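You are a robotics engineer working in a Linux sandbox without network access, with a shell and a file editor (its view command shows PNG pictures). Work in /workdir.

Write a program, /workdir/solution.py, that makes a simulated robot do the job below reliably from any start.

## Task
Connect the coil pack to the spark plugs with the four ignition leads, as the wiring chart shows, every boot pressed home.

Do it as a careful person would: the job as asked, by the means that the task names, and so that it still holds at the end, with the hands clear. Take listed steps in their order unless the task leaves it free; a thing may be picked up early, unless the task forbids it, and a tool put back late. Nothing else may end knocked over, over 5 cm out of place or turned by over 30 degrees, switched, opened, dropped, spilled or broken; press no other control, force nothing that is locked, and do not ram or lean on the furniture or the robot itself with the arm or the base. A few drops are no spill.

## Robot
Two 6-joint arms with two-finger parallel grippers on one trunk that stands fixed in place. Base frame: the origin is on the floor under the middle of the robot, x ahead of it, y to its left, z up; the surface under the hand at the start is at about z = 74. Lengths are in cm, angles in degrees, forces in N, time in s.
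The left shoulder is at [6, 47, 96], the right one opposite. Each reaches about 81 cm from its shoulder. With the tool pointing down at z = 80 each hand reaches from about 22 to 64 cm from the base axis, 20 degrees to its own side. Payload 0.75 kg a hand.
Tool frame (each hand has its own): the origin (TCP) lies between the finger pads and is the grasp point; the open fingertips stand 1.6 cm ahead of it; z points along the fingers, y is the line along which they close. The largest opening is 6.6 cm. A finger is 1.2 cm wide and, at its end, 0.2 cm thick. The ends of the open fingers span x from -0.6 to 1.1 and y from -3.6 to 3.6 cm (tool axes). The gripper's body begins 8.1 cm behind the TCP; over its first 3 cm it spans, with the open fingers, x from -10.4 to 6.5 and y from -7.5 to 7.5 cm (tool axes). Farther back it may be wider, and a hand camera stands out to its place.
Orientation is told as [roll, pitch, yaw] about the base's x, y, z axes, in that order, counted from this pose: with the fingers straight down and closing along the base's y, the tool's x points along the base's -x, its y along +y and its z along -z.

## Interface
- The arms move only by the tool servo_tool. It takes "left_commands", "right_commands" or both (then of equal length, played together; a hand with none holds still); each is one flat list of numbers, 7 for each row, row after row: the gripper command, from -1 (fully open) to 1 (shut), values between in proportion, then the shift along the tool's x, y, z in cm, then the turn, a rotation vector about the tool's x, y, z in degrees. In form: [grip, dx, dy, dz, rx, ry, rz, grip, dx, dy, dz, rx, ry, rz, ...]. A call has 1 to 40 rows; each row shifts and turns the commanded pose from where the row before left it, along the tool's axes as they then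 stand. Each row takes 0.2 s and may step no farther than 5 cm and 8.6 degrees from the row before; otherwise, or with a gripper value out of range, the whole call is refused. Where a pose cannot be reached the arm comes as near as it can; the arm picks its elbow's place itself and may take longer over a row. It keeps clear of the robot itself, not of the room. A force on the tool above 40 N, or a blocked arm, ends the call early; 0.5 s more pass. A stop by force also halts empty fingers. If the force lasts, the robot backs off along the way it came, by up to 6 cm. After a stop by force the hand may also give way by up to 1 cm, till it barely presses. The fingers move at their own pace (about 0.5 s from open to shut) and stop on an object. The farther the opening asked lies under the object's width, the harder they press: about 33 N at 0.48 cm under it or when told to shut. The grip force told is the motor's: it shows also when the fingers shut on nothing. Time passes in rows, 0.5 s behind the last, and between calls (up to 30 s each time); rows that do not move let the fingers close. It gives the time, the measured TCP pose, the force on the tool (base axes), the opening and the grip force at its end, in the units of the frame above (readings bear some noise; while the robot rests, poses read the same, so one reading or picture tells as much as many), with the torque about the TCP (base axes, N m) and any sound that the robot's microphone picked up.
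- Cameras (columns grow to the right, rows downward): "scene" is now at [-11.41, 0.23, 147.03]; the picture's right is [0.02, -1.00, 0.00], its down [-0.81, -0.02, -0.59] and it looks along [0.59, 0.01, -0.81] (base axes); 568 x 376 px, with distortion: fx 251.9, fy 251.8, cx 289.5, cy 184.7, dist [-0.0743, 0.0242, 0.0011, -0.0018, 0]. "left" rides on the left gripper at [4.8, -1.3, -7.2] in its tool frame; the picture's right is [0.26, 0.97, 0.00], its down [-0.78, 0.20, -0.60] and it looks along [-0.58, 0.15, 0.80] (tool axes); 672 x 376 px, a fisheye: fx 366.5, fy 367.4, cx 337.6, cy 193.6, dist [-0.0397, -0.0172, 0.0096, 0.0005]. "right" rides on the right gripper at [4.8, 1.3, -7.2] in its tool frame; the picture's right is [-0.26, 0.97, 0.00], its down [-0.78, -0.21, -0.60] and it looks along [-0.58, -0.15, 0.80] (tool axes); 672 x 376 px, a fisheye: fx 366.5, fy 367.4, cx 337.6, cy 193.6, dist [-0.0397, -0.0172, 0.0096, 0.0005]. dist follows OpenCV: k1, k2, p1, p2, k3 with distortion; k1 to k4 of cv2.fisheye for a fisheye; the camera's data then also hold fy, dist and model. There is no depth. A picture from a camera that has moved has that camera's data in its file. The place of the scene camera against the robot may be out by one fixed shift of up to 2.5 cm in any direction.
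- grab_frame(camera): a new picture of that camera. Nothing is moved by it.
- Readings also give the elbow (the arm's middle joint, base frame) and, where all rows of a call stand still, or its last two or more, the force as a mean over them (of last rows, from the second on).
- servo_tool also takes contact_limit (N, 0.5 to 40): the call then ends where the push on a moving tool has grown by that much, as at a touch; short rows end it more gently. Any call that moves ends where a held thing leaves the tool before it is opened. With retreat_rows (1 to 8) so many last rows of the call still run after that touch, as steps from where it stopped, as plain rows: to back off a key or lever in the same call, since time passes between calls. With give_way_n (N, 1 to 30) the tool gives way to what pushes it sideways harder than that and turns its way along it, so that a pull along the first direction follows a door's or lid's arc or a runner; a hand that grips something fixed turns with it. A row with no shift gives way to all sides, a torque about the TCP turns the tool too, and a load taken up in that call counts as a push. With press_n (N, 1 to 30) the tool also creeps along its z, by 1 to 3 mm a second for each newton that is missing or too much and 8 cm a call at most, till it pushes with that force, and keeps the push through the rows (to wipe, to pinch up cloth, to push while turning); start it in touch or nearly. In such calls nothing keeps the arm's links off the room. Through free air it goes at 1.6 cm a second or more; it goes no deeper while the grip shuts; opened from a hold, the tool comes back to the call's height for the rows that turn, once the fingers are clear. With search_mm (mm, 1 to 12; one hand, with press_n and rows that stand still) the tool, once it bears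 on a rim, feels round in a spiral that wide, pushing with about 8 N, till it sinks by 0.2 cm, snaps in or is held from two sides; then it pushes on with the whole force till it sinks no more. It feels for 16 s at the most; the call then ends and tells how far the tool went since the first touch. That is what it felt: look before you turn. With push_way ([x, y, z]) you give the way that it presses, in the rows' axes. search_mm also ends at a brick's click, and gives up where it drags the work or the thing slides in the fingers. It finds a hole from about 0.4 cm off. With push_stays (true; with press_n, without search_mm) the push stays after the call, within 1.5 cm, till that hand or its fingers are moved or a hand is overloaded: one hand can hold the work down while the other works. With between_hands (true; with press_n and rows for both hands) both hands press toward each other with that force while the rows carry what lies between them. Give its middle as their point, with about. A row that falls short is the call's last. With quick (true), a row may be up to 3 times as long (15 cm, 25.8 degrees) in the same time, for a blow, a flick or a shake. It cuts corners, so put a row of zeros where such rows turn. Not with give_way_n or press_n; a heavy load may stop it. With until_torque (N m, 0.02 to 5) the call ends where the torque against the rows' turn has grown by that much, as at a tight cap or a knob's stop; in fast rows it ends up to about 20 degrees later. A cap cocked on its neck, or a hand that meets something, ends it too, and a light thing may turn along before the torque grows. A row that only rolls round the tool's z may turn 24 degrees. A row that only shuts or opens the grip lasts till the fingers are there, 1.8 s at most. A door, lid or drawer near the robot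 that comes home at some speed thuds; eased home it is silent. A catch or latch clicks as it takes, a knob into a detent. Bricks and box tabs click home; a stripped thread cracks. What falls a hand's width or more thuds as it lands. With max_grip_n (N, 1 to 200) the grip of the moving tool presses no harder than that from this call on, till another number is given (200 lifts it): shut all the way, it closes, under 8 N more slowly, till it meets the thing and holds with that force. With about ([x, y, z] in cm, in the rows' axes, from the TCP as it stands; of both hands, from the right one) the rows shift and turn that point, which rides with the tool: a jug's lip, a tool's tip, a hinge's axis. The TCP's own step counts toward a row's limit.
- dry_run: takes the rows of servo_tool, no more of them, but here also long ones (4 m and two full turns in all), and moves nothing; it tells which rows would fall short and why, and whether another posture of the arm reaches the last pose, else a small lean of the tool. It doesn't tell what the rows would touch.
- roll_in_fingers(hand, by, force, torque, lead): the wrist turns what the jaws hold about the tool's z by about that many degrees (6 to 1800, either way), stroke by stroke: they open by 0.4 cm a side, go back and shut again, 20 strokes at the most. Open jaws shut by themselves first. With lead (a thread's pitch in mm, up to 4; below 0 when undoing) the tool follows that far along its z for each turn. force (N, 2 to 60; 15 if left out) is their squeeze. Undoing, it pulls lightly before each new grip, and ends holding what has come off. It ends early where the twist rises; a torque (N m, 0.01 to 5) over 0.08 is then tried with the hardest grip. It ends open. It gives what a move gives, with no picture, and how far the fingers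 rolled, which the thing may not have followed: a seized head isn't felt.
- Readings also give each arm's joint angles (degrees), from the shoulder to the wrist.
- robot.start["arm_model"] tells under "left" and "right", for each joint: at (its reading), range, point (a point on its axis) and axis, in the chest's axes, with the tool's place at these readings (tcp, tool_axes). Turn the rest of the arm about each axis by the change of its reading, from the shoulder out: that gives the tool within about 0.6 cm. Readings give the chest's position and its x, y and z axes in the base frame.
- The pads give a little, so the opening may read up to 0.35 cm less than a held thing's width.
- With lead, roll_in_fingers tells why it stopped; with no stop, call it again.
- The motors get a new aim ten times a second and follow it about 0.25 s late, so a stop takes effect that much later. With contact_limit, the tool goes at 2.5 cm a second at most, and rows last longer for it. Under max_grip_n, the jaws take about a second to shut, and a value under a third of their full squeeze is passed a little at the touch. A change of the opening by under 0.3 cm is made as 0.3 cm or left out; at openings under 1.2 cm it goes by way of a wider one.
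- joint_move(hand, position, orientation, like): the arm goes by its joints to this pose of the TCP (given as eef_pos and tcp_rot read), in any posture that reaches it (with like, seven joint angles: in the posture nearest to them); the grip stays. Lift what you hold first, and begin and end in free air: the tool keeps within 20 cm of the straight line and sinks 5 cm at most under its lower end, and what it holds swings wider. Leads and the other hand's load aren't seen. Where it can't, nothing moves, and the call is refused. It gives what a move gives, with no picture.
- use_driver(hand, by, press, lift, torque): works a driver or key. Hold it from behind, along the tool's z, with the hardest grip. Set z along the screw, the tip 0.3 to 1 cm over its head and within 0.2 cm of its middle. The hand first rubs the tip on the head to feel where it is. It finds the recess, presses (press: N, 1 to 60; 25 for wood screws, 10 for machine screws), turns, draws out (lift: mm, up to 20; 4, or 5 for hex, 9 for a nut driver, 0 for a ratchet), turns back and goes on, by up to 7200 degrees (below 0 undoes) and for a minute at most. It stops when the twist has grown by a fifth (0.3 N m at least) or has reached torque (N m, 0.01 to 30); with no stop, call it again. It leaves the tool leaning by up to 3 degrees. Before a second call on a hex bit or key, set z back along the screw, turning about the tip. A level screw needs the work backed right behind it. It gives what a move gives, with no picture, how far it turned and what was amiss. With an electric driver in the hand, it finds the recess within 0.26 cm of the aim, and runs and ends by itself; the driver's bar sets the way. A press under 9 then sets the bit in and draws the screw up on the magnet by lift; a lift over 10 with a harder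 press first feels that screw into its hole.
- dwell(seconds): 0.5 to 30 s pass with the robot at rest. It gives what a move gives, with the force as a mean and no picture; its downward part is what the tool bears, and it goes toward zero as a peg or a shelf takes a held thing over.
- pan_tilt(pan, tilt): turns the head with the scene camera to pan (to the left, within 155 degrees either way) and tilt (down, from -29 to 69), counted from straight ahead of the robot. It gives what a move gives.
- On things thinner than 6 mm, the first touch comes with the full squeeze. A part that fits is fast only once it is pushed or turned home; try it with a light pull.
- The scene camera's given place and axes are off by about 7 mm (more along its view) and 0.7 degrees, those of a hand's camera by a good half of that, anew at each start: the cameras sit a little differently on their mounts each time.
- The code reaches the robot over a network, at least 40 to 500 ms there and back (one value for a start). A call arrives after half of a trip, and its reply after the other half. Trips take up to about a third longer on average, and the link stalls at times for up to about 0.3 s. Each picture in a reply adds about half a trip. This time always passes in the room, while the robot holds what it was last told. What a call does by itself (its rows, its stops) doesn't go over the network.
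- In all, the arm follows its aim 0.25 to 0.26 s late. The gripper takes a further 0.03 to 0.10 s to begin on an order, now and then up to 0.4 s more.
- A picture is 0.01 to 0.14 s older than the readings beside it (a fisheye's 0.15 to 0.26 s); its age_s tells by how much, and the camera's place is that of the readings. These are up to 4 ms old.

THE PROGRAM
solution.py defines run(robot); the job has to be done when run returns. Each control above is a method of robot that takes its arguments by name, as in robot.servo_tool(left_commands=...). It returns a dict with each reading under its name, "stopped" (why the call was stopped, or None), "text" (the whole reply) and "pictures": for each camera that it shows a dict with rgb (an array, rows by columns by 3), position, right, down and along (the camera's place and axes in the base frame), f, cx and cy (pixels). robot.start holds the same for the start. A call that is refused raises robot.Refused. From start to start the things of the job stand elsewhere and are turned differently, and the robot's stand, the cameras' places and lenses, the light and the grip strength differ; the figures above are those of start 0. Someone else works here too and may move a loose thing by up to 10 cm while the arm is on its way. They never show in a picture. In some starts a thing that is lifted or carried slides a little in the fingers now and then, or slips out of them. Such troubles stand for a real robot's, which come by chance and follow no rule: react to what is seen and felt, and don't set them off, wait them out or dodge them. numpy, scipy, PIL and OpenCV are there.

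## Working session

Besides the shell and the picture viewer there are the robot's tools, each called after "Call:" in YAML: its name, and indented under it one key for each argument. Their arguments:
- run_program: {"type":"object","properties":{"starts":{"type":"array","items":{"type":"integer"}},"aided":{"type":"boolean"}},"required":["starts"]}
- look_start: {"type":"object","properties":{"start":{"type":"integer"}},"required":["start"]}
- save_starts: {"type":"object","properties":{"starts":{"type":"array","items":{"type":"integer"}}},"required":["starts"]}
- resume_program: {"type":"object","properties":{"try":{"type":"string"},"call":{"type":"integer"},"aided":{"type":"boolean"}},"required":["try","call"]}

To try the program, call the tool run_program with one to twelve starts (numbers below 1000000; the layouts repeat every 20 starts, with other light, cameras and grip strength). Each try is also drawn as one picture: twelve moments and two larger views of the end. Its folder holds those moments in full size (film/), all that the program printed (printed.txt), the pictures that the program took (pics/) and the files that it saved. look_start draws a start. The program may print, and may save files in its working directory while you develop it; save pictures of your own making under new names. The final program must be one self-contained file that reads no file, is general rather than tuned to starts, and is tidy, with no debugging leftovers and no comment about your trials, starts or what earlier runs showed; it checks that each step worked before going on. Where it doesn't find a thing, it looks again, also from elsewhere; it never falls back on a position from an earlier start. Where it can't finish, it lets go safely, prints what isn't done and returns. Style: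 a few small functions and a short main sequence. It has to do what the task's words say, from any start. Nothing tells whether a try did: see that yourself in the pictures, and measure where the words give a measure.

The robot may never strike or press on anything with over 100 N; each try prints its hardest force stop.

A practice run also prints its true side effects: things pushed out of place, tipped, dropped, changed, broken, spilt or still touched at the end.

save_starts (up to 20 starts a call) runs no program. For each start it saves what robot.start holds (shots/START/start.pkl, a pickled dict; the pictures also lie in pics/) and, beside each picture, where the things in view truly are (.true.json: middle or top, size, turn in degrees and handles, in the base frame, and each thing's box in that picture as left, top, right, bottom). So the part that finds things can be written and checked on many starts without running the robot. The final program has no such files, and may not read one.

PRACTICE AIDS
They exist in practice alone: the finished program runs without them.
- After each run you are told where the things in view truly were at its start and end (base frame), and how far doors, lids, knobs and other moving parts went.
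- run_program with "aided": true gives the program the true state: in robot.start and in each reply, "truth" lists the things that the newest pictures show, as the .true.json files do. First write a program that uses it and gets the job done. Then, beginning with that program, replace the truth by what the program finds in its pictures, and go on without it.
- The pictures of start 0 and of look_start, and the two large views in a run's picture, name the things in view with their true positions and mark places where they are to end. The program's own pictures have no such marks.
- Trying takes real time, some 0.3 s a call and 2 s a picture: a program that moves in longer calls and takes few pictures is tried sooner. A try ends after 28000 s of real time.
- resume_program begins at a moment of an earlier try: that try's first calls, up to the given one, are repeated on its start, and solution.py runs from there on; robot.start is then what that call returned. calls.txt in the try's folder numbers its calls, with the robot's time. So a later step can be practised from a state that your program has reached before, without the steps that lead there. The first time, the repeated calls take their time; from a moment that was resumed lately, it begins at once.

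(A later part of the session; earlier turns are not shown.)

```bash
cd /workdir; cat src/40_room.py
```

```text
# ---------------------------------------------------------------- moving about and looking

ROBOT_BOXES = np.array([[[-40, -65, 0], [17, 65, 82]], [[-2, 39, 0], [14, 55, 100]], [[-2, -55, 0], [14, -39, 100]]])


class Cell:
    """The robot and what it knows of the room."""

    def __init__(self, robot):
        self.robot = robot
        self.arms = [Arm(robot, "left"), Arm(robot, "right")]
        self.random = np.random.default_rng(0)
        self.engine = self.chart = self.wiring = None
        self.sightings = []
        self.fitted = {}  # the leads on the engine, by well
        self.loose = {arm: [] for arm in self.arms}  # the leads that lie about
        self.home = set()  # the wells and towers whose boots are pressed home
        self.mishaps = []  # the tool poses at which something went wrong
        self.mind()

    def other(self, arm):
        return self.arms[arm is self.arms[0]]

    def hole(self, name):
        return apply(self.engine, {**WELLS, **TOWERS}[name])

    def mind(self, **exceptions):
        """Makes the known leads the obstacles."""
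        leads = itertools.chain(self.fitted.values(), *self.loose.values())
        self.obstacles = cKDTree(np.vstack([np.zeros(3)] + [lead.points(**exceptions) for lead in leads]))

    def from_things(self, points):
        """Each point's distance from the engine and the chart; from anywhere these may be, till they are found."""
        if self.engine is None:
            return points[..., 2] - TABLE - 10
        local = apply(inv(self.engine), points)
        if self.chart is None:
            chart = np.maximum(0.85 * (8.5 - local[..., 0]) + 0.4 * local[..., 2], np.abs(local[..., 1]) - 36)
            chart = np.maximum(chart, local[..., 2] - 28)
        else:
            chart = box_distance(apply(inv(self.chart), points), CHART_BOX) - 0.7
        return np.minimum(box_distance(local, ENGINE_BOXES), chart)

    def from_room(self, points):
        return np.minimum.reduce([self.from_things(points), box_distance(points, ROBOT_BOXES), points[..., 2] - TABLE])

    def from_leads(self, points, reach=4):
        return np.minimum(self.obstacles.query(points, distance_upper_bound=reach)[0], reach) - CABLE_RADIUS

    def from_arm(self, arm, points):
        elbow, wrist, T = arm.chain(arm.q)
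        hand = box_distance(apply(inv(T), points), hand_boxes(arm.read("width")))
        share = np.clip(dot(points - elbow, wrist - elbow) / dot(wrist - elbow, wrist - elbow), 0, 1)
        return np.minimum(hand, norm(points - elbow - share * (wrist - elbow), axis=-1) - 4.5)

    def clearances(self, arm, q, opening, load=None):
        """How far the fingers (with their load) and the rest of the hand stay from solid things, and all from leads."""
        elbow, wrist, T = arm.chain(q)
        carried = apply(T, np.zeros((0, 3)) if load is None else load)
        forearm = np.linspace(elbow, wrist, 7, axis=-2) - 4 * UP
        parts = np.hstack([apply(T, finger_points(opening)), carried]), np.hstack([apply(T, HAND_POINTS), forearm])
        solid = [np.minimum(self.from_room(p), self.from_arm(self.other(arm), p) - 2).min(-1) for p in parts]
        near = self.obstacles.data[cKDTree(apply(T, [0, 0, -8])).query(self.obstacles.data)[0] < 15]
        hand = box_distance(apply(inv(T), near), hand_boxes(opening)).min(-1, initial=4) - CABLE_RADIUS
        return np.stack([*solid, np.minimum(hand, self.from_leads(np.hstack([carried, forearm])).min(-1))], -1)

    def route(self, arm, goal, load=None, strain=None):
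        """A way to the goal in joint space, bent to keep clear of things; None if there is none."""
        start, wanted = arm.q, np.array([2.5, 3.0, 2.0])
        least = np.minimum(self.clearances(arm, np.array([start, goal]), arm.opening, load).min(0), wanted)

        def way(bends, steps):
            t = np.linspace(0, 1, steps + 1)[:, None]
            bend = (bends[..., None, :6] * (1 - t) + bends[..., None, 6:] * t) * np.abs(np.sin(np.pi * t)) ** 0.8
            return start + (goal - start) * t + bend

        def judge(q):
            clear = self.clearances(arm, q.reshape(-1, 6), arm.opening, load).reshape(*q.shape[:-1], 3)
            T = arm.tool(q)
            faults = short(clear, wanted) ** 2 @ [2, 2, 1] + 20 * short(clear[..., 2], 0.3)
            faults += 0.3 * short(arm.ease(q), 3) ** 2 + (strain(T) if strain else 0)
            lengths = norm(np.diff(T[..., :3, 3], axis=-2), axis=-1) + 0.1 * norm(np.diff(q, axis=-2), axis=-1)
            return ((0.3 + faults[..., 1:] + faults[..., :-1]) * lengths).sum(-1), clear.min(-2), arm.ease(q).min(-1)

        best, spread = np.zeros(12), np.tile([7, 6, 9, 12, 12, 12], 2)
        _, clear, ease = judge(way(best, 24))
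        if (clear < least - 0.1).any() or ease < 0 or strain:
            bends = np.tile(grid(np.arange(-36, 37, 12), np.arange(-30, 21, 10), np.arange(-30, 46, 15), [0], [0], [0]), 2)
            for steps in (14, 17, 20, 23, 26, 30):
                elite = bends[np.argsort(judge(way(bends, steps))[0])[:8]]
                best, spread = elite[0], 0.6 * spread + 0.25 * elite.std(0)
                bends = best + spread * np.vstack([np.zeros(12), self.random.normal(size=(50, 12))])
            _, clear, ease = judge(way(best, 30))
        if (clear[:2] < np.minimum(least[:2], 1.2) - 0.4).any() or ease < min(-4, arm.ease(start) - 1):
            return None
        fine = way(best, 200)
        effort = np.maximum(norm(np.diff(arm.tool(fine)[:, :3, 3], axis=0), axis=-1) / 3.5,
                            np.abs(np.diff(fine, axis=0)).max(-1) / 7).cumsum() * (1 if load is None else 1.5)
        shares = (1 - np.cos(np.linspace(0, np.pi, int(1.25 * effort[-1]) + 3)[1:])) / 2
        return fine[1:][np.searchsorted(effort / effort[-1], shares)]

    def travel(self, arm, goal, **options):
        path = self.route(arm, goal, **options)
        if path is None:
            raise Trouble(f"the {arm.side} arm finds no way to {arm.tool(goal)[:3, 3].round()}")
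        arm.follow(path)

    def resting(self, arm):
        return arm.solve(pose(spin(2, -20 * arm.sign) @ TOOL_DOWN, [29, 40 * arm.sign, 104]))

    def rest(self, arm):
        if np.abs(arm.q - self.resting(arm)).max() > 6:
            self.travel(arm, self.resting(arm))
        arm.opening = WIDEST

    def snapshot(self, arm):
        """A picture from a hand at rest, placed by the arm's joints."""
        arm.send([arm.aim])
        view = View(self.robot.grab_frame(camera=arm.side)["pictures"][arm.side])
        view.q_read = arm.solve(view.T @ inv(arm.mount))
        view.T = arm.camera(view.q_read)
        view.block(arm.T, finger_boxes(arm.read("width") + 0.2 * (arm.opening == 0), 20))
        return view

    def look(self, arm, anchor=True):
        """A picture from a hand that knows what is hidden in it; placed by the engine's marks where these show."""
        view, other = self.snapshot(arm), self.other(arm)
        view.block(other.T, np.vstack([HAND_BOXES, finger_boxes(other.read("width"), 12)]))
        view.block(self.engine, ENGINE_BOXES)
        if self.chart is not None:
            view.block(self.chart, CHART_BOX)
        if anchor:
            register(view, self.engine, rough=False)
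        return view

    def aimed(self, arm, target, azimuth, elevation, roll, distance):
        """The joint angles that point the hand's camera at a target."""
        R = spin(2, azimuth) @ spin(1, elevation)
        eye = target - R[..., 0] * np.expand_dims(distance, -1)
        R = R @ spin(0, roll) @ FLANGE @ spin(2, 90 + 15 * arm.sign) @ spin(0, -8)
        return arm.solve(pose(R, eye) @ inv(arm.mount @ nudge(arm.errors[12:])))

    def safe_to_look(self, arm, q):
        q = q[arm.ease(q) > 3]
        return q[(self.clearances(arm, q, WIDEST) > [4.5, 4.5, 3]).all(-1)] if len(q) else q

    def go_to_first(self, arm, postures):
        """Moves the open hand to the first of the postures that it finds a way to."""
        arm.opening = WIDEST
        path = next((p for p in (self.route(arm, q) for q in postures[:4]) if p is not None), None)
        if path is not None:
            arm.follow(path)
        return path is not None

    def viewpoints(self, arm, targets, distance, lowest):
        """Postures to look from, and what each would tell about the places of the targets."""
        n, draw = 1500, self.random.uniform
        aims = targets.mean(0) + (self.random.choice(targets, n) - targets.mean(0)) * draw(0, 0.6, (n, 1))
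        q = self.aimed(arm, aims + draw(-0.12, 0.12, (n, 3)) * distance, draw(-150, 60, n) * arm.sign,
                       draw(lowest, 88, n), draw(-50, 50, n), distance * draw(1, 1.35, n))
        q = self.safe_to_look(arm, q)[:220]
        T = arm.tool(q)
        pixels, _, seen = arm.field.sight(apply(inv(T), targets))
        seen &= (np.abs(pixels / arm.field.size - 0.5) < 0.46).all(-1)
        eyes = apply(T, arm.mount[:3, 3])[:, None]
        rays = (targets[:, None] + unit(eyes - targets)[:, :, None] * np.arange(1.6, 18, 1.1)[:, None])[seen]
        clear = np.minimum(self.from_things(rays), self.from_arm(self.other(arm), rays)).min(-1) > 0
        weights = seen * 1.0
        weights[seen] = clear * np.where(self.from_leads(rays, 1.2).min(-1) > 0.45, 1, 0.1)
        return q, knowledge(eyes, targets, weights)

    def watch(self, arms, targets, count, distance, lowest, earlier=()):
        """Takes that many more pictures, each from where it tells most about the places of the targets."""
        views = list(earlier)
        for _ in range(count):
            known = 0.05 * np.eye(3) + sum(knowledge(view.eye, targets, view.sight(targets)[2]) for view in views)
            choices = []
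            for arm in arms:
                q, news = self.viewpoints(arm, targets, distance, lowest)
                gain = np.linalg.slogdet(known + news)[1].mean(-1) - 0.002 * np.abs(q - arm.q).max(-1)
                choices.append((gain.max(initial=-99), arm, q[np.argsort(-gain)]))
            for _, arm, q in sorted(choices, key=lambda choice: -choice[0]):
                if self.go_to_first(arm, q):
                    views.append(self.look(arm))
                    break
        return views

    def calibrate(self, arm):
        """Takes a picture of the engine, and fits the engine's pose and both arms' errors to all such pictures."""
        view = self.snapshot(arm)
        covariance = register(view, self.engine, rough=True)
        if covariance is None:
            return
        weight = np.linalg.cholesky(inv(covariance + np.diag([0.1] * 3 + [0.05] * 3) ** 2)).T
        self.sightings.append((arm, view.q_read, inv(self.engine) @ view.T, weight))

        def unpack(x):
            return pose(spin(2, x[0]), [x[1], x[2], TABLE]), dict(zip(self.arms, x[3:].reshape(2, -1)))

        def misfit(x):
            E, errors = unpack(x)
            seen = [W @ gap(E @ local, a.camera(q, errors[a])) for a, q, local, W in self.sightings]
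            return np.r_[np.ravel(seen), x[3:] / np.tile(ERROR_DOUBT, 2)]

        x = np.r_[turn_of(self.engine[:3, :3])[2], self.engine[:2, 3], self.arms[0].errors, self.arms[1].errors]
        self.engine, errors = unpack(least_squares(misfit, x, loss="soft_l1", f_scale=2, max_nfev=8, x_scale="jac").x)
        for a in self.arms:
            a.errors = errors[a]


def knowledge(eye, targets, weights):
    """What a look from the eye tells about each target's place: much across the line of sight, nothing along it."""
    ray = unit(targets - eye)[..., None]
    return (np.eye(3) - ray * transposed(ray)) * (weights * (30 / norm(targets - eye, axis=-1)) ** 2)[..., None, None]


def find_engine(cell):
    """Clears the head's view and finds the engine roughly."""
    for arm in cell.arms:
        arm.relax()
        arm.line(arm.tool(cell.resting(arm)), step=3)
    for tilt in (52, 45, 60):
        cell.robot.pan_tilt(pan=0, tilt=tilt)
        cell.engine = spot_engine(View(cell.robot.grab_frame(camera="scene")["pictures"]["scene"]))
        if cell.engine is not None:
            return
    raise Trouble("the engine is not in sight")


def calibrate_arms(cell):
    """Lets each hand look at the engine from many sides, which tells how far its readings are off."""
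    changes = grid((0, -12, 12, -25, 25), (0, -10, 10, -20), (0, -25, 25), (0, 4, 8))
    changes = changes[np.argsort(norm(changes / [12, 10, 25, 4], axis=-1))]
    for arm in cell.arms:
        for wish in ((25, 55, 0), (55, 35, 0), (60, 65, 70), (90, 60, 30), (-10, 40, 0), (0, 70, -60), (30, 28, -30)):
            angles = (np.r_[wish, 28] + changes) * [-arm.sign, 1, -arm.sign, 1]
            if cell.go_to_first(arm, cell.safe_to_look(arm, cell.aimed(arm, apply(cell.engine, [-7, 0, 5]), *angles.T))):
                cell.calibrate(arm)
        cell.rest(arm)
        if sum(sighting[0] is arm for sighting in cell.sightings) < 4:
            raise Trouble(f"the {arm.side} hand's camera does not find the engine")


def find_wiring(cell):
    """Reads from the chart which tower belongs to each well."""
    place, views = np.r_[apply(cell.engine, [12, 0, 0])[:2], 0], []
    angles = grid(np.arange(-40, 41, 10), (25, 33, 41), (-25, 0, 25), (34, 38, 42))
    angles = angles[np.argsort(norm((angles - [0, 30, 0, 38]) / [15, 10, 15, 6], axis=-1))]
    for arm, aside in zip(itertools.cycle(cell.arms), (0, 0, -7, 7, 9, -9, -18, 18)):
        target = apply(chart_pose(place), [0, aside - 2, 17])
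        if cell.go_to_first(arm, cell.safe_to_look(arm, cell.aimed(arm, target, *angles.T))):
            views.append(cell.look(arm))
            cell.rest(arm)
            place, count = locate_chart(views, place)
            cell.wiring = count >= 7 and len(views) > 1 and read_chart(views, chart_pose(place))
            if cell.wiring:
                cell.chart = chart_pose(place)
                return
    raise Trouble("the wiring chart cannot be read")
```

```bash
cd /workdir; cat src/25_leads.py; cat dev/load.py; cat tmp/s.py tmp/last.sh tmp/v.py tmp/ends.py dev/press.py dev/build.sh
```

```text
# ---------------------------------------------------------------- finding the leads

CABLE_RADIUS = 0.35
CABLE_LENGTH = 36


@dataclass(eq=False)
class Kind:
    """The shape of a boot. Places along it count from its tip."""
    name: str
    sections: tuple  # from, to, radius: the part that goes in, the part to hold, the neck
    colours: tuple  # place, radius, colour
    tilts: tuple  # how far the fingers may lean toward its tip, the best first

    def __post_init__(self):
        (_, self.depth, thin), (_, _, self.radius), (_, self.length, neck) = self.sections
        self.grip = self.sections[1][1] - 0.65
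        sides = [(t, r, a, 0) for t0, t1, r in self.sections for t in np.linspace(t0 + 0.1, t1 - 0.1, 6) for a in (-90, 90)]
        rims = [(0.05, 0.72 * thin, a, 1) for a in (-45, -25, -8, 8, 25, 45)]
        rims += [(self.depth, self.radius, a, 1) for a in (-65, -52, -40, 40, 52, 65)]
        self.outline = np.array(sides + rims + [(self.length, neck, a, 2) for a in (-40, -15, 15, 40)]).T


BLACK = Kind("long black", ((0.2, 4.75, 0.71), (4.75, 6.8, 1.29), (7.25, 8.2, 0.46)),
             ((0.7, 0.7, "dark"), (2.2, 0.7, "dark"), (3.7, 0.7, "dark"), (5.4, 0.95, "dark"), (6.2, 0.95, "dark"),
              (8.6, 0.35, "blue"), (9.4, 0.35, "blue")), (35, 39, 28, 22))
GREY = Kind("short grey", ((0.15, 1.35, 0.31), (1.35, 3.7, 0.85), (4.1, 5.2, 0.5)),
            ((0.4, 0.25, "brass"), (0.8, 0.25, "brass"), (2.2, 0.7, "plain"), (3.2, 0.7, "plain"), (4.5, 0.45, "plain"),
             (5.6, 0.35, "blue"), (6.4, 0.35, "blue")), (37, 43, 50, 30, 22))


@dataclass(eq=False)
class Boot:
    kind: Kind
    tip: np.ndarray
    way: np.ndarray  # from the cable toward the tip
    score: float = 0.0
    squash: np.ndarray = field(default_factory=lambda: np.eye(3))  # how a grip flattens it

    def at(self, place):
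        return self.tip - np.multiply.outer(place, self.way)

    @property
    def middle(self):
        return self.at(self.kind.grip)

    @property
    def across(self):
        return np.linalg.svd(self.way[None])[2][1:]

    def moved(self, T):
        return Boot(self.kind, apply(T, self.tip), T[:3, :3] @ self.way, self.score)

    def points(self):
        """Points a cable's radius under the surface."""
        ring = spin(2, np.arange(0, 360, 60))[:, 0, :2] @ self.across
        return np.vstack([self.at(t) + ring * (r - CABLE_RADIUS)
                          for t0, t1, r in self.kind.sections for t in np.linspace(t0 + 0.3, t1 - 0.3, int(t1 - t0) + 1)])


@dataclass(eq=False)
class Lead:
    black: Boot
    cable: np.ndarray  # from the black boot on
    grey: Boot = None

    def moved(self, T):
        return Lead(self.black.moved(T), apply(T, self.cable), self.grey and self.grey.moved(T))

    def points(self, aimed_at=None, carried=None):
        """Points all over the lead, without a boot that the hand is after and without what a carried boot drags along."""
        boots, cable = [boot for boot in (self.black, self.grey) if boot], self.cable
        if carried is self.black:
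            return np.zeros((0, 3))
        if carried in boots:
            boots, cable = boots[:1], cable[:6]
        if aimed_at in boots:
            boots.remove(aimed_at)
            cable = cable[norm(cable - aimed_at.at(aimed_at.kind.length), axis=-1) > 2.5]
        return np.vstack([cable] + [boot.points() for boot in boots])

    def course(self):
        """The middle line from tip to tip, five points a cm."""
        line = np.vstack([self.black.at(np.arange(8.0)), self.cable] + ([self.grey.at(np.arange(4.0, -1, -1))] if self.grey else []))
        return np.linspace(line[:-1], line[1:], 5, endpoint=False, axis=1).reshape(-1, 3)


@lru_cache(maxsize=40)
def colour_map(view, colour):
    """How many pixels deep each pixel lies in a patch of the colour; negative outside."""
    r, g, b = cv2.GaussianBlur(view.rgb, (0, 0), 0.7).transpose(2, 0, 1)
    warmth = (r - b) / (r + b + 20)
    mask = {"blue": warmth < -0.2, "brass": warmth > 0.33, "plain": (np.abs(warmth + 0.04) < 0.12) & (g > 55),
            "dark": (np.abs(warmth) < 0.2) & (g < 95)}[colour]
    inside, outside = (cv2.distanceTransform(m.astype(np.uint8), cv2.DIST_L2, 5) for m in (mask, ~mask))
    return cv2.GaussianBlur(np.minimum(inside, 99) - np.minimum(outside, 99), (0, 0), 0.7)


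@lru_cache(maxsize=20)
def edge_map(view, blur):
    """Thin edges, smeared by blur pixels, as vectors at twice the angle of their normals."""
    image = cv2.GaussianBlur(16 * np.sqrt(view.rgb), (0, 0), 1.0)
    gradient = cv2.Sobel(image, -1, 1, 0) + 1j * cv2.Sobel(image, -1, 0, 1)
    doubled = (gradient ** 2).mean(-1)
    slope = np.sqrt(doubled) * 16
    thin = cv2.Canny(slope.real.astype(np.int16), slope.imag.astype(np.int16), 80, 120, L2gradient=True) > 0
    edges = thin * doubled / (np.abs(doubled) + 20 ** 2)
    return cv2.GaussianBlur(np.dstack([edges.real, edges.imag]).astype(np.float32), (0, 0), blur) * 2.5 * blur


def evidence(views, points, radius, colour):
    """How well the views agree that a rod of this colour runs through the points: from -2 to 1."""
    total = 0
    for view in views:
        pixels, scale, seen = view.sight(points)
        value = np.clip(sample(colour_map(view, colour), pixels) * scale / radius, -2, 1)
        if colour == "blue":
            value = np.maximum(value, np.where(sample(colour_map(view, "dark"), pixels) > 0, -0.7, -2))
        total = total + np.stack([value * seen, seen])
    return total[0] / np.maximum(total[1] + 0.5, 2.5)


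def colour_score(views, kind, tips, ways):
    return np.mean([evidence(views, tips - t * ways, r, colour) for t, r, colour in kind.colours], 0)


def edge_score(view, kind, tips, ways, blur, squash=np.eye(3)):
    """The share of the boot's outline that lies on edges of the picture, smeared by blur cm."""
    t, r, angle, role = kind.outline[..., None]
    tips, ways = tips[:, None], ways[:, None]
    axis = tips - t * ways
    to_eye = view.eye - axis
    near = (to_eye - ways * dot(to_eye, ways)) @ inv(squash)
    angle = np.where(role == 0, np.sign(angle) * np.arccos(r / np.maximum(norm(near, axis=-1, keepdims=True), 2)),
                     np.radians(angle))
    near = unit(near) * np.where((role == 1) & (dot(to_eye, ways) > 0), -1, 1)
    side = np.cross(ways, near)
    points = axis + r * (near * np.cos(angle) + side * np.sin(angle)) @ squash
    along = np.where(role == 0, ways, (side * np.cos(angle) - near * np.sin(angle)) @ squash)
    pixels, scale, seen = view.sight(points)
    u, v = np.moveaxis(unit(view.pixels(points + 0.05 * along) - pixels), -1, 0)
    edges = sample(edge_map(view, max(1, round(blur / np.median(scale)))), pixels)
    return (np.minimum(edges[..., 0] * (v * v - u * u) - edges[..., 1] * 2 * u * v, 1) * seen).mean(-1)


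def fit_boot(views, boot, cm=0.3, degrees=8, prior=None):
    """The pose near the given one that best fits the pictures, found by narrowing random search."""
    kind, random = boot.kind, np.random.default_rng(0)
    mean, spread = np.zeros(5), np.diag([cm] * 3 + [np.radians(degrees)] * 2) ** 2
    for blur in np.repeat([0.25, 0.12, 0.06], 5):
        x = random.multivariate_normal(mean, spread, 200)
        ways = unit(boot.way + x[:, 3:] @ boot.across)
        tips = boot.middle + x[:, :3] + kind.grip * ways
        scores = 0.4 * colour_score(views, kind, tips, ways) + (prior(tips, ways) if prior else 0)
        scores += np.sort([edge_score(view, kind, tips, ways, blur, boot.squash) for view in views], 0)[-4:].mean(0)
        elite = x[np.argsort(scores)[-30:]]
        mean, spread = elite.mean(0), 0.3 * spread + 0.7 * (elite - mean).T @ (elite - mean) / 30
    return Boot(kind, tips[scores.argmax()], ways[scores.argmax()], scores.max())


def spot_cables(view):
    """Points on the table where a scene picture shows long thin blue things."""
    r, _, b = view.rgb.transpose(2, 0, 1)
    cold = (b - r) / (b + r + 20)
    thin = cv2.morphologyEx(cold, cv2.MORPH_TOPHAT, np.ones((7, 7)))
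    points = view.on_plane(np.argwhere((cold > 0.03) & (thin > 0.17))[:, ::-1], UP * (TABLE + 0.5))
    points = points[(np.abs(points - [44, 0, TABLE]) < [26, 64, 1]).all(-1)]
    points = points[best_apart(points, points[:, 0], 2, 200)]
    return points[(norm(points[:, None] - points, axis=-1) < 9).sum(-1) > 5]


def blue_cloud(views, low, high):
    """Points on cables within a box."""
    points = grid(*map(np.arange, low, high, [0.75] * 3))
    points = points[evidence(views, points, CABLE_RADIUS, "blue") > -0.3]
    points = (points[:, None] + grid(*[(-0.25, 0, 0.25)] * 3)).reshape(-1, 3)
    scores = evidence(views, points, CABLE_RADIUS, "blue")
    return points[scores > 0.25][best_apart(points[scores > 0.25], scores[scores > 0.25], 0.55, 600)]


def directions(count):
    """Unit vectors spread evenly over the sphere."""
    z, angle = np.linspace(-1, 1, count), np.arange(count) * np.pi * (3 - 5 ** 0.5)
    return np.column_stack([np.sqrt(1 - z * z) * np.cos(angle), np.sqrt(1 - z * z) * np.sin(angle), z])


def find_boots(views, kind, cloud, least=0.45):
    """The boots of this kind in which cables of the cloud end."""
    ways = np.tile(directions(400), (len(cloud), 1))
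    tips = np.repeat(cloud, 400, 0) + (kind.length + 0.4) * ways
    scores = np.zeros(len(tips))
    for t, r, colour in kind.colours[::-1]:
        scores += evidence(views, tips - t * ways, r, colour)
        keep = np.argsort(scores)[-max(len(scores) // 2, 500):]
        tips, ways, scores = tips[keep], ways[keep], scores[keep]
    scores = scores / len(kind.colours) + np.mean([edge_score(view, kind, tips, ways, 0.25) for view in views], 0)
    seeds = [i for i in best_apart(tips - kind.grip * ways, scores, 1.5, 6) if scores[i] > 0.2]
    boots = [fit_boot(views, Boot(kind, tips[i], ways[i])) for i in seeds]
    order = best_apart(np.array([b.middle for b in boots]), [b.score for b in boots], 1.6 * kind.radius, 6)
    return [boots[i] for i in order if boots[i].score > least]


def trace(views, black, greys):
    """The lead that begins in a black boot: its cable, a point a cm, and which of the grey boots it ends in."""
    bends = np.vstack([[0, 0, 0], 0.15 * directions(14), 0.33 * directions(30), 0.55 * directions(40)])
    paths, ways, scores = black.at(black.kind.length)[None, None], -black.way[None], np.zeros(1)
    endings = []
    for length in range(1, CABLE_LENGTH + 3):
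        onward = unit(ways[:, None] + bends)
        points = paths[:, -1:] + onward
        gain = evidence(views, points, CABLE_RADIUS, "blue") - 3 * (1 - dot(onward, ways[:, None])[..., 0])
        gain -= 3 * np.maximum(TABLE - points[..., 2], 0)
        if length > 5:
            gain -= (norm(points[:, :, None] - paths[:, None, :-4], axis=-1) < 0.6).any(-1)
        scores = (scores[:, None] + gain).ravel()
        points, onward = points.reshape(-1, 3), onward.reshape(-1, 3)
        keep = np.argsort(scores)[-2500:]
        keep = keep[best_apart(np.c_[points, onward][keep], scores[keep], 0.35, 80)]
        paths = np.concatenate([paths[keep // len(bends)], points[keep, None]], 1)
        ways, scores = onward[keep], scores[keep]
        for grey in greys if length >= CABLE_LENGTH - 2 else ():
            miss = norm(paths[:, -1] - grey.at(grey.kind.length), axis=-1) + norm(ways - grey.way, axis=-1)
            endings += [(scores[i] - 3 * miss[i], paths[i], grey) for i in np.flatnonzero(miss < 1.5)]
        if length == CABLE_LENGTH:
            endings.append((scores[0] - 12, paths[0], None))
    return Lead(black, *max(endings, key=lambda e: e[0])[1:])
import pickle,time,glob,sys,os
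exec(''.join(open(f).read() for f in sorted(glob.glob('/workdir/src/[1-8]*.py'))))
np.set_printoptions(linewidth=200,suppress=True,precision=2)
def mk(d):
    v=View.__new__(View);v.__dict__.update(d);v.rgb=(cv2.imdecode(v.rgb,1) if v.rgb.ndim<3 else v.rgb).astype(np.float32);v.depth=v.depth.astype(np.float32) if hasattr(v,'depth') else None;return v
def load(run):
    D=pickle.load(open(f'/workdir/runs/{run}/log.pkl','rb'))
    for l in D['log']:
        if 'view' in l:l['view']=mk(l['view'])
    if 'views' in D: D['views']=[mk(v) for v in D['views']]
    return D
def save(name,im): cv2.imwrite(name,np.clip(im,0,255).astype(np.uint8)[...,::-1])
def gam(im,g=.6): return 255*(np.clip(im,0,255)/255)**g
def ortho(v,o,a,b,ra,rb,res,g=.6,lines=1):
    u=np.arange(ra[0]*res,ra[1]*res+1)/res;w=np.arange(rb[0]*res,rb[1]*res+1)/res
    im=np.ascontiguousarray(gam(sample(v.rgb,v.pixels(o+u[None,:,None]*a+w[:,None,None]*b)),g)).astype(np.uint8)
    if lines:
        for i in range(int(np.ceil(ra[0])),int(ra[1])+1):
            for j in range(int(np.ceil(rb[0])),int(rb[1])+1):
                if i%lines==0 and j%lines==0: cv2.circle(im,(int((i-ra[0])*res),int((j-rb[0])*res)),2 if i==0 or j==0 else 1,(0,255,0) if i%5 and j%5 else (255,0,0),-1)
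    return im
def tile(ims,cols):
    H=max(i.shape[0] for i in ims)+2;W=max(i.shape[1] for i in ims)+2
    ims=[np.pad(i,((0,H-i.shape[0]),(0,W-i.shape[1]),(0,0))) for i in ims]
    while len(ims)%cols: ims.append(np.zeros_like(ims[0]))
    return np.vstack([np.hstack(ims[i:i+cols]) for i in range(0,len(ims),cols)])
def tboots(truth):
    out=[]
    for t in truth:
        if 'boot' in t['name']:
            a,b=np.radians([t['yaw']+90,t['tilt']]);d=-np.array([np.cos(a)*np.sin(b),np.sin(a)*np.sin(b),np.cos(b)])
            if abs(t['tilt']-90)<20 and d[0]>0: d=d*[-1,-1,1]
            out.append(('black' if 'black' in t['name'] else 'grey',np.array(t['centre']),d))
    return out
S16=[0,6,9,11,14,15,17,18,19,4,8,13]
def prep(v,T,op,E,other=None):
    v.depth=np.full(v.size[::-1]//4,999,np.float32);v.block(T,finger_boxes(op,20));v.block(E,ENGINE_BOXES)
    if other is not None: v.block(other[0],np.vstack([HAND_BOXES,finger_boxes(other[1],12)]))
    return v
def drawboot(im,v,b,c=(255,255,0)):
    s=unit(np.cross(b.way,b.middle-v.eye))
    for t0,t1,r in b.kind.sections:
        cv2.polylines(im,[(v.pixels(np.array([b.at(t0)+r*s,b.at(t1)+r*s,b.at(t1)-r*s,b.at(t0)-r*s]))*16).astype(np.int32)],True,c,1,cv2.LINE_AA,4)
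def pic(v,boots=(),cables=(),cloud=(),g=.6):
    im=np.ascontiguousarray(gam(v.rgb,g)).astype(np.uint8)
    for b in boots:drawboot(im,v,b)
    for k,c in enumerate(cables):cv2.polylines(im,[(v.pixels(c)*16).astype(np.int32)],False,[(255,0,0),(0,255,0),(255,0,255),(255,128,0)][k%4],1,cv2.LINE_AA,4)
    if len(cloud):
        for p in v.pixels(cloud):cv2.circle(im,tuple(p.astype(int).tolist()),1,(255,255,255),-1)
    return np.ascontiguousarray(im[::-1,::-1]) if v.fisheye else im

def unplain(x):
    if isinstance(x, dict) and 'boot' in x: return Boot(BLACK if x['boot'] else GREY, x['tip'], x['way'], x['score'], x['squash'])
    if isinstance(x, dict) and 'lead' in x: return Lead(*map(unplain, x['lead']))
    if isinstance(x, list): return [unplain(y) for y in x]
    if isinstance(x, dict): return {k: unplain(v) for k, v in x.items()}
    return x
class Fake:
    class Refused(Exception): pass
def cellat(run,call=None,n=None):
    """the cell as at the last STEP up to call, with the arms as at call n"""
    D=load(run);r=Fake();r.start=D['start'];cell=Cell(r)
    S=D['states'][max(k for k in D['states'] if k<=call)]
    cell.engine,cell.chart=S['engine'],S['chart'];cell.fitted=unplain(S['fitted']);cell.loose={a:unplain(S['loose'][a.side]) for a in cell.arms}
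    cell.home=S['extra'];cell.wiring=S['wiring'];cell.mishaps=S['mishaps']
    for a,e in zip(cell.arms,S['errors']):
        a.errors=e;s=[s for s in D['sent'] if s['side']==a.side and s['n']<=(n or call)][-1];setq(a,s['read'],s['w'])
    cell.mind();return cell,D
def setq(a,read,w=WIDEST):
    T=a.tool(read);a.reading={a.side+'_eef_pos':T[:3,3],a.side+'_tcp_rot':Rotation.from_matrix(T[:3,:3]@TOOL_DOWN).as_euler('xyz',degrees=True),a.side+'_width':w};a.aim=T;a.opening=w if w>2 else 0
def hd(arm,T): z=T[:3,2];return f"head {np.degrees(np.arctan2(z[1],z[0])):.0f} pitch {-np.degrees(np.arcsin(z[2])):.0f} q{arm.solve(T).round()}"
exec(open('/workdir/dev/load.py').read())
class R: pass
run,a,b=sys.argv[1],int(sys.argv[2]),int(sys.argv[3])
D=load(run);r=R();r.start=D['start'];A={s:Arm(r,s) for s in('left','right')}
for arm,e in zip(A.values(),D['errors']):arm.errors=e
print('engine',D['engine'][:3,3])
for s in D['sent']:
    if a<=s['n']<=b:
        arm=A[s['side']];q=s['read']+arm.slip(s['read']);T=arm.tool(q);Ta=arm.tool(s['aim']+arm.slip(s['aim']))
        print(s['n'],s['side'],s['rows'],T[:3,3],'z',T[:3,2],'aim',Ta[:3,3]-T[:3,3],s['F'],s['w'],s['options'].get('press_n',''))
N=${1:-$(ls /workdir/runs | tail -1 | cut -c1-3)}
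for R in /workdir/runs/${N}_start${2:-*}/; do echo "== $R"; grep -v "^  File\|^    r = f\|Traceback\|\^\^\^\|~~~" $R/notes.txt | grep -E "${G:-.}" | tail -${T:-200} | cut -c1-${W:-250}; done
# v.py run tag [k] : show the views of the k-th log entry with this tag, cropped
exec(open('/workdir/dev/load.py').read())
run,tag=sys.argv[1:3];k=int(sys.argv[3]) if len(sys.argv)>3 else -1;nv=int(sys.argv[4]) if len(sys.argv)>4 else 4
D=load(run);L=[l for l in D['log'] if l['tag']==tag][k];V=D['views'][L['upto']-nv:L['upto']]
leads=unplain(L.get('leads',[]));boots=[b for b in unplain(L.get('boots',[]))+[x for l in leads for x in (l.black,l.grey)] if b]
for v in V:print(v.side,v.eye)
save('/workdir/tmp/a.png',tile([pic(v,boots,[l.cable for l in leads]) for v in V],2))
import sys,cv2,numpy as np
ims=[cv2.imread(f'/workdir/runs/{r}/film.png')[600:] for r in sys.argv[1:]]
cv2.imwrite('/workdir/tmp/a.png',np.vstack(ims))
RUN,STATE,CALL,NAME,SIDE='025_start3',348,403,'1',0
VAR=1
def wig(arm,force,r,give=1,rock=np.zeros(3),turns=2):
    R,p=arm.aim[:3,:3],arm.aim[:3,3]
    n=8*turns
    offs=[np.zeros(3)]*4+[r*np.array([np.cos(a),np.sin(a),0]) for a in np.arange(n)*np.pi/4]+[np.zeros(3)]*2
    o=dict(give_way_n=give) if give else {}
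    arm.send([pose(R,p+d) for d in offs],press_n=force,push_way=(-UP@R).tolist(),**o)
    arm.aim=arm.read_pose()
    return "snap" in str(arm.reading.get("heard"))
def run(robot):
    robot=Spy(robot);cell=restore(robot,RUN,STATE);robot.n=CALL;arm=cell.arms[SIDE];arm.opening=0;arm.aim=arm.read_pose();hole=cell.hole(NAME)
    D=pickle.load(open(f'/workdir/runs/{RUN}/log.pkl','rb'))
    m=[l for l in D['log'] if l['tag']=='measure' and l['n']<=CALL][-1];v=D['views'][m['upto']-3]
    held=unplain(m['boots'])[0].moved(inv(v['tool']))
    def show(tag): print(tag,apply(arm.T,held.tip)-hole,'grip',apply(arm.T,held.middle)-hole,arm.T[:3,:3]@held.way,arm.read('contact_force'),tr(held.kind,hole))
    show('start')
    try:
        for f in (11,14,17,20,22,24,26,28,28,30):
            if VAR==0: s=arm.press(f)
            if VAR==1: s=wig(arm,f,0.4)
            if VAR==2: s=wig(arm,f,0.8)
            show(f'{f} {s}')
            if s:break
    except Trouble as t: print(str(t)[:100]);show('stop')
cd /workdir; cat src/[1-9]*.py dev/spy.py dev/hooks.py dev/$1.py > solution.py; cd tmp; python -c "exec(open('../solution.py').read())"
```

```bash
cd /workdir; cat src/10_geometry.py; sed -n 1,60p src/20_engine.py; ls src runs
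```

```text
"""Connects the coil pack to the spark plugs as the wiring chart shows.

Lengths are in cm, angles in degrees, forces in N. Poses are 4 x 4 matrices in the base frame.
"""
import itertools
from contextlib import suppress
from dataclasses import dataclass, field
from functools import lru_cache

import cv2
import numpy as np
from numpy.linalg import inv, norm
from scipy.optimize import least_squares, linear_sum_assignment
from scipy.spatial import cKDTree
from scipy.spatial.transform import Rotation

TABLE = 74.0
UP = np.array([0.0, 0.0, 1.0])
TOOL_DOWN = np.diag([-1.0, 1.0, -1.0])


class Trouble(Exception):
    """A step did not work out."""


# ---------------------------------------------------------------- geometry

def unit(v):
    return np.asarray(v, float) / (norm(v, axis=-1, keepdims=True) + 1e-12)


def dot(a, b):
    return (a * b).sum(-1, keepdims=True)


def transposed(R):
    return np.swapaxes(R, -1, -2)


def spin(axis, angle):
    """The rotation about the x, y or z axis (0, 1, 2). Like most helpers here, it also takes whole arrays."""
    c, s = np.cos(np.radians(angle)), np.sin(np.radians(angle))
    i, j = (axis + 1) % 3, (axis + 2) % 3
    R = np.zeros(np.shape(angle) + (3, 3))
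    R[..., axis, axis], R[..., i, i], R[..., j, j], R[..., j, i], R[..., i, j] = 1, c, c, s, -s
    return R


def turn(vector):
    return cv2.Rodrigues(np.radians(np.asarray(vector, float)))[0]


def turn_of(R):
    return Rotation.from_matrix(R).as_rotvec(degrees=True)


def pose(R, p):
    T = np.zeros(np.broadcast_shapes(np.shape(R)[:-2], np.shape(p)[:-1]) + (4, 4))
    T[..., :3, :3], T[..., :3, 3], T[..., 3, 3] = R, p, 1
    return T


def nudge(d):
    """The pose made of a rotation vector and a shift."""
    return pose(turn(d[:3]), d[3:6])


def gap(A, B):
    """The rotation vector and shift that lead from pose A to pose B, in A's axes."""
    D = inv(A) @ B
    return np.r_[turn_of(D[:3, :3]), D[:3, 3]]


def shifted(T, by):
    return pose(T[..., :3, :3], T[..., :3, 3] + by)


def apply(T, points):
    shift = T[..., :3, 3] if T.ndim == 2 or np.ndim(points) == 1 else T[..., None, :3, 3]
    return np.asarray(points, float) @ transposed(T[..., :3, :3]) + shift


def between(A, B, step):
    """Evenly spaced poses on the straight way from A to B, without A."""
    d = gap(A, B)
    n = int(max(1, np.ceil(norm(d[3:]) / step), np.ceil(norm(d[:3]) / 6)))
    return np.array([A @ nudge(d * k / n) for k in range(1, n + 1)])


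def grid(*axes):
    return np.stack(np.meshgrid(*axes, indexing="ij"), -1).reshape(-1, len(axes)).astype(float)


def box_distance(points, boxes):
    """Each point's distance from the nearest box, negative inside."""
    distance, xyz = np.inf, np.moveaxis(points, -1, 0).astype(np.float32, order="C")
    for low, high in np.float32(boxes):
        outside = np.array([np.maximum(a - x, x - b) for a, x, b in zip(low, xyz, high)])
        distance = np.minimum(distance, norm(np.maximum(outside, 0), axis=0) + np.minimum(outside.max(0), 0))
    return distance


def short(have, want):
    """How far a measure falls short of what is wanted."""
    return np.maximum(np.subtract(want, have), 0)


def best_apart(points, scores, spacing, count):
    """The indices of the best points that keep the spacing from each other."""
    scores, chosen = np.array(scores, float), []
    while len(chosen) < count and np.isfinite(scores).any():
        chosen.append(scores.argmax())
        scores[norm(points - points[chosen[-1]], axis=-1) < spacing] = -np.inf
    return chosen


# ---------------------------------------------------------------- cameras

class View:
    """A picture together with the lens and the pose of the camera that took it."""

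    def __init__(self, picture):
        self.rgb = picture["rgb"].astype(np.float32)
        self.size = np.array(self.rgb.shape[1::-1])
        self.fisheye = picture["model"] == "fisheye"
        self.k = picture["dist"]
        self.focal = np.array([picture["f"], picture["fy"]])
        self.centre = np.array([picture["cx"], picture["cy"]])
        u, _, v = np.linalg.svd(np.column_stack([picture[a] for a in ("right", "down", "along")]))
        self.T = pose(u @ v, picture["position"])
        self.depth = np.full(self.size[::-1] // 4, 999, np.float32)  # how far each ray runs clear of known things

    @property
    def eye(self):
        return self.T[:3, 3]

    def distort(self, xy):
        k, r2 = self.k, (xy ** 2).sum(-1, keepdims=True)
        if self.fisheye:
            return xy * (1 + r2 * (k[0] + r2 * (k[1] + r2 * (k[2] + r2 * k[3]))))
        p = np.array([k[3], k[2]])
        return xy * (1 + r2 * (k[0] + r2 * (k[1] + r2 * k[4])) + 2 * (xy @ p)[..., None]) + r2 * p

    def pixels(self, points, T=None):
        T = self.T if T is None else T
        P = (np.asarray(points, float) - T[:3, 3]) @ T[:3, :3]
        xy, z = P[..., :2], P[..., 2:]
        xy = unit(xy) * np.arctan2(norm(xy, axis=-1, keepdims=True), z) if self.fisheye else xy / np.maximum(z, 1)
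        return self.distort(xy) * self.focal + self.centre

    def rays(self, pixels):
        seen = (np.asarray(pixels, float) - self.centre) / self.focal
        xy = seen.copy()
        for _ in range(6):
            xy += seen - self.distort(xy)
        r = norm(xy, axis=-1, keepdims=True)
        v = [unit(xy) * np.sin(r), np.cos(r)] if self.fisheye else [xy, np.ones_like(r)]
        return unit(np.concatenate(v, -1)) @ self.T[:3, :3].T

    def on_plane(self, pixels, point, normal=UP):
        v = self.rays(pixels)
        return self.eye + v * (((point - self.eye) @ normal) / (v @ normal))[..., None]

    def block(self, T, boxes):
        """Notes that these boxes, given in the frame T, hide what lies behind them."""
        pixels = grid(*map(range, self.depth.shape))[:, ::-1] * 4 + 1.5
        eye, rays = apply(inv(T), self.eye), self.rays(pixels) @ T[:3, :3]
        for box in boxes[[box_distance(eye, [box]) > 0.5 for box in boxes]]:
            ends = (box[:, None] - eye) / (rays + 1e-9)
            near, far = ends.min(0).max(-1), ends.max(0).min(-1)
            self.depth = np.minimum(self.depth, np.where((near < far) & (near > 0), near, 999).reshape(self.depth.shape))

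    def sight(self, points):
        """The points' pixels, their size in cm a pixel, and whether they are in plain view."""
        pixels, distance = self.pixels(points), norm(points - self.eye, axis=-1)
        x, y = np.moveaxis(np.clip(pixels // 4, 0, self.size // 4 - 1).astype(int), -1, 0)
        inside = ((pixels > 1) & (pixels < self.size - 2)).all(-1)
        return pixels, distance / self.focal[0], inside & (distance < self.depth[y, x] + 0.6)


def sample(image, pixels):
    """The image's values at fractional pixels."""
    px = np.asarray(pixels, np.float32)
    flat = np.resize(px.reshape(-1, 2), (px.size // 2048 + 1, 1024, 2))
    values = cv2.remap(image, flat, None, cv2.INTER_LINEAR, borderMode=cv2.BORDER_REPLICATE)
    return values.reshape(-1, *image.shape[2:])[:px.size // 2].reshape(px.shape[:-1] + image.shape[2:])


def peak(scores):
    """The best place in a map of scores, as an offset from its middle, and the score there."""
    y, x = np.unravel_index(scores.argmax(), scores.shape)
    if not (0 < x < scores.shape[1] - 1 and 0 < y < scores.shape[0] - 1):
        return np.zeros(2), 0.0
    w = scores[y - 1:y + 2, x - 1:x + 2].astype(float)
    mixed = (w[2, 2] + w[0, 0] - w[0, 2] - w[2, 0]) / 4
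    H = [[w[1, 2] + w[1, 0] - 2 * w[1, 1] - 1e-9, mixed], [mixed, w[2, 1] + w[0, 1] - 2 * w[1, 1] - 1e-9]]
    fine = -np.linalg.solve(H, [(w[1, 2] - w[1, 0]) / 2, (w[2, 1] - w[0, 1]) / 2])
    return np.array([x, y]) + np.clip(fine, -1, 1) - (np.array(scores.shape[::-1]) - 1) / 2, w[1, 1]


# ---------------------------------------------------------------- the engine and its landmarks
# Engine frame: on the table under the middle of the plug wells, x away from the coil pack, y along the row.

WELLS = {name: np.array([0.0, 7.0 * (1.5 - i), 7.5]) for i, name in enumerate("1234")}
TOWERS = {name: np.array([-12.5, 3.6 * (1.5 - i), 6.16]) for i, name in enumerate("ABCD")}
ENGINE_BOXES = np.array([[[-18, -17.5, -5], [9, 17.5, 0.5]], [[-6.2, -15, 0], [6.2, 15, 7.5]],
                         [[-15.6, -7.7, 0], [-10.2, 7.7, 3.95]]]
                        + [[p - [0.8, 0.8, 3], p + [0.8, 0.8, 0]] for p in TOWERS.values()])
STROKES = {
    "1": [[-46, 59, 8, 86, 5, -81], [-46, -82, 55, -82]],
    "2": [[-48, 54, -23, 83, 37, 76, 47, 27, -45, -61, -54, -82, 52, -83]],
    "3": [[-50, 61, 14, 89, 51, 40, -4, 0, 48, -23, 42, -74, -18, -85, -52, -56]],
    "4": [[33, -85, 29, 92, -66, -41, 61, -45]],
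    "A": [[-49, -56, 0, 63, 50, -56], [-37, -21, 38, -20]],
    "B": [[26, 0, 42, 39, 19, 55, -43, 55, -43, -55, 32, -53, 51, -28, 28, 4, -46, 3]],
    "C": [[47, 39, 12, 60, -34, 48, -50, 0, -32, -48, 17, -58, 49, -35]],
    "D": [[41, -34, 43, 32, 14, 54, -43, 55, -43, -55, 19, -52, 48, -18, 49, 17, 41, -34]],
}


def glyph(name, width):
    """A label as an image of 100 px a cm."""
    image = np.zeros((401, 401), np.uint8)
    lines = [np.reshape(s, (-1, 2)) * [1, -1] + 200 for s in STROKES[name]]
    return cv2.polylines(image, lines, False, 255, width).astype(np.float32)


def rings(*bands):
    """Concentric discs (radius, brightness), from the largest on, as an image of 100 px a cm."""
    image = np.zeros((401, 401), np.float32)
    for radius, value in bands:
        cv2.circle(image, (200, 200), round(radius * 100), value, -1)
    return image


@dataclass(eq=False)
class Mark:
    """A flat landmark in the engine frame."""
    name: str
    point: np.ndarray
    image: np.ndarray
    half: float
    up: tuple = (1.0, 0.0, 0.0)


MARKS = (
    [Mark("well " + n, p, rings((3, 53), (1.37, 127), (0.77, 29)), 1.6) for n, p in WELLS.items()]
    + [Mark("tower " + n, p, rings((3, 57), (0.51, 125), (0.37, 29)), 0.62) for n, p in TOWERS.items()]
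    + [Mark("digit " + n, p + [-3, 0, 0], glyph(n, 36), 1.35) for n, p in WELLS.items()]
    + [Mark("letter " + n, p + [-1.9, 0, -2.21], glyph(n, 25), 0.88) for n, p in TOWERS.items()]
    + [Mark("port " + n, p + [-6, 0, -5.48], rings((3, 75), (1.18, 21)), 1.3, (0, 0, 1)) for n, p in WELLS.items()]
)


def mark_scores(view, E, mark, reach):
    """Where the mark should show, and how well it fits at each shift of up to reach pixels from there."""
    right, up, point = E[:3, :3] @ [0, -1, 0], E[:3, :3] @ mark.up, apply(E, mark.point)
    normal, distance = np.cross(right, up), norm(view.eye - point)
runs:
002_start1
003_start0
004_start0
004_start3
004_start9
005_start0
006_start0
007_start0
008_start0
009_start0
010_start0
011_start0
012_start0
013_start0
014_start0
015_start0
016_start0
016_start11
016_start13
016_start14
016_start15
016_start17
016_start18
016_start19
016_start4
016_start6
016_start8
016_start9
017_start0
018_start10
018_start4
018_start8
019_start8
020_start1
020_start2
020_start8
021_start1
021_start2
021_start8
022_start1
022_start2
022_start8
023_start1
023_start2
023_start8
024_start1
024_start2
024_start8
025_start1
025_start2
025_start3
025_start8
026_start3
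027_start3
028_start0
028_start11
028_start13
028_start14
028_start15
028_start17
028_start18
028_start19
028_start4
028_start5
028_start6
028_start9

src:
10_geometry.py
20_engine.py
25_leads.py
30_arm.py
40_room.py
50_hand.py
60_job.py
90_main.py
```

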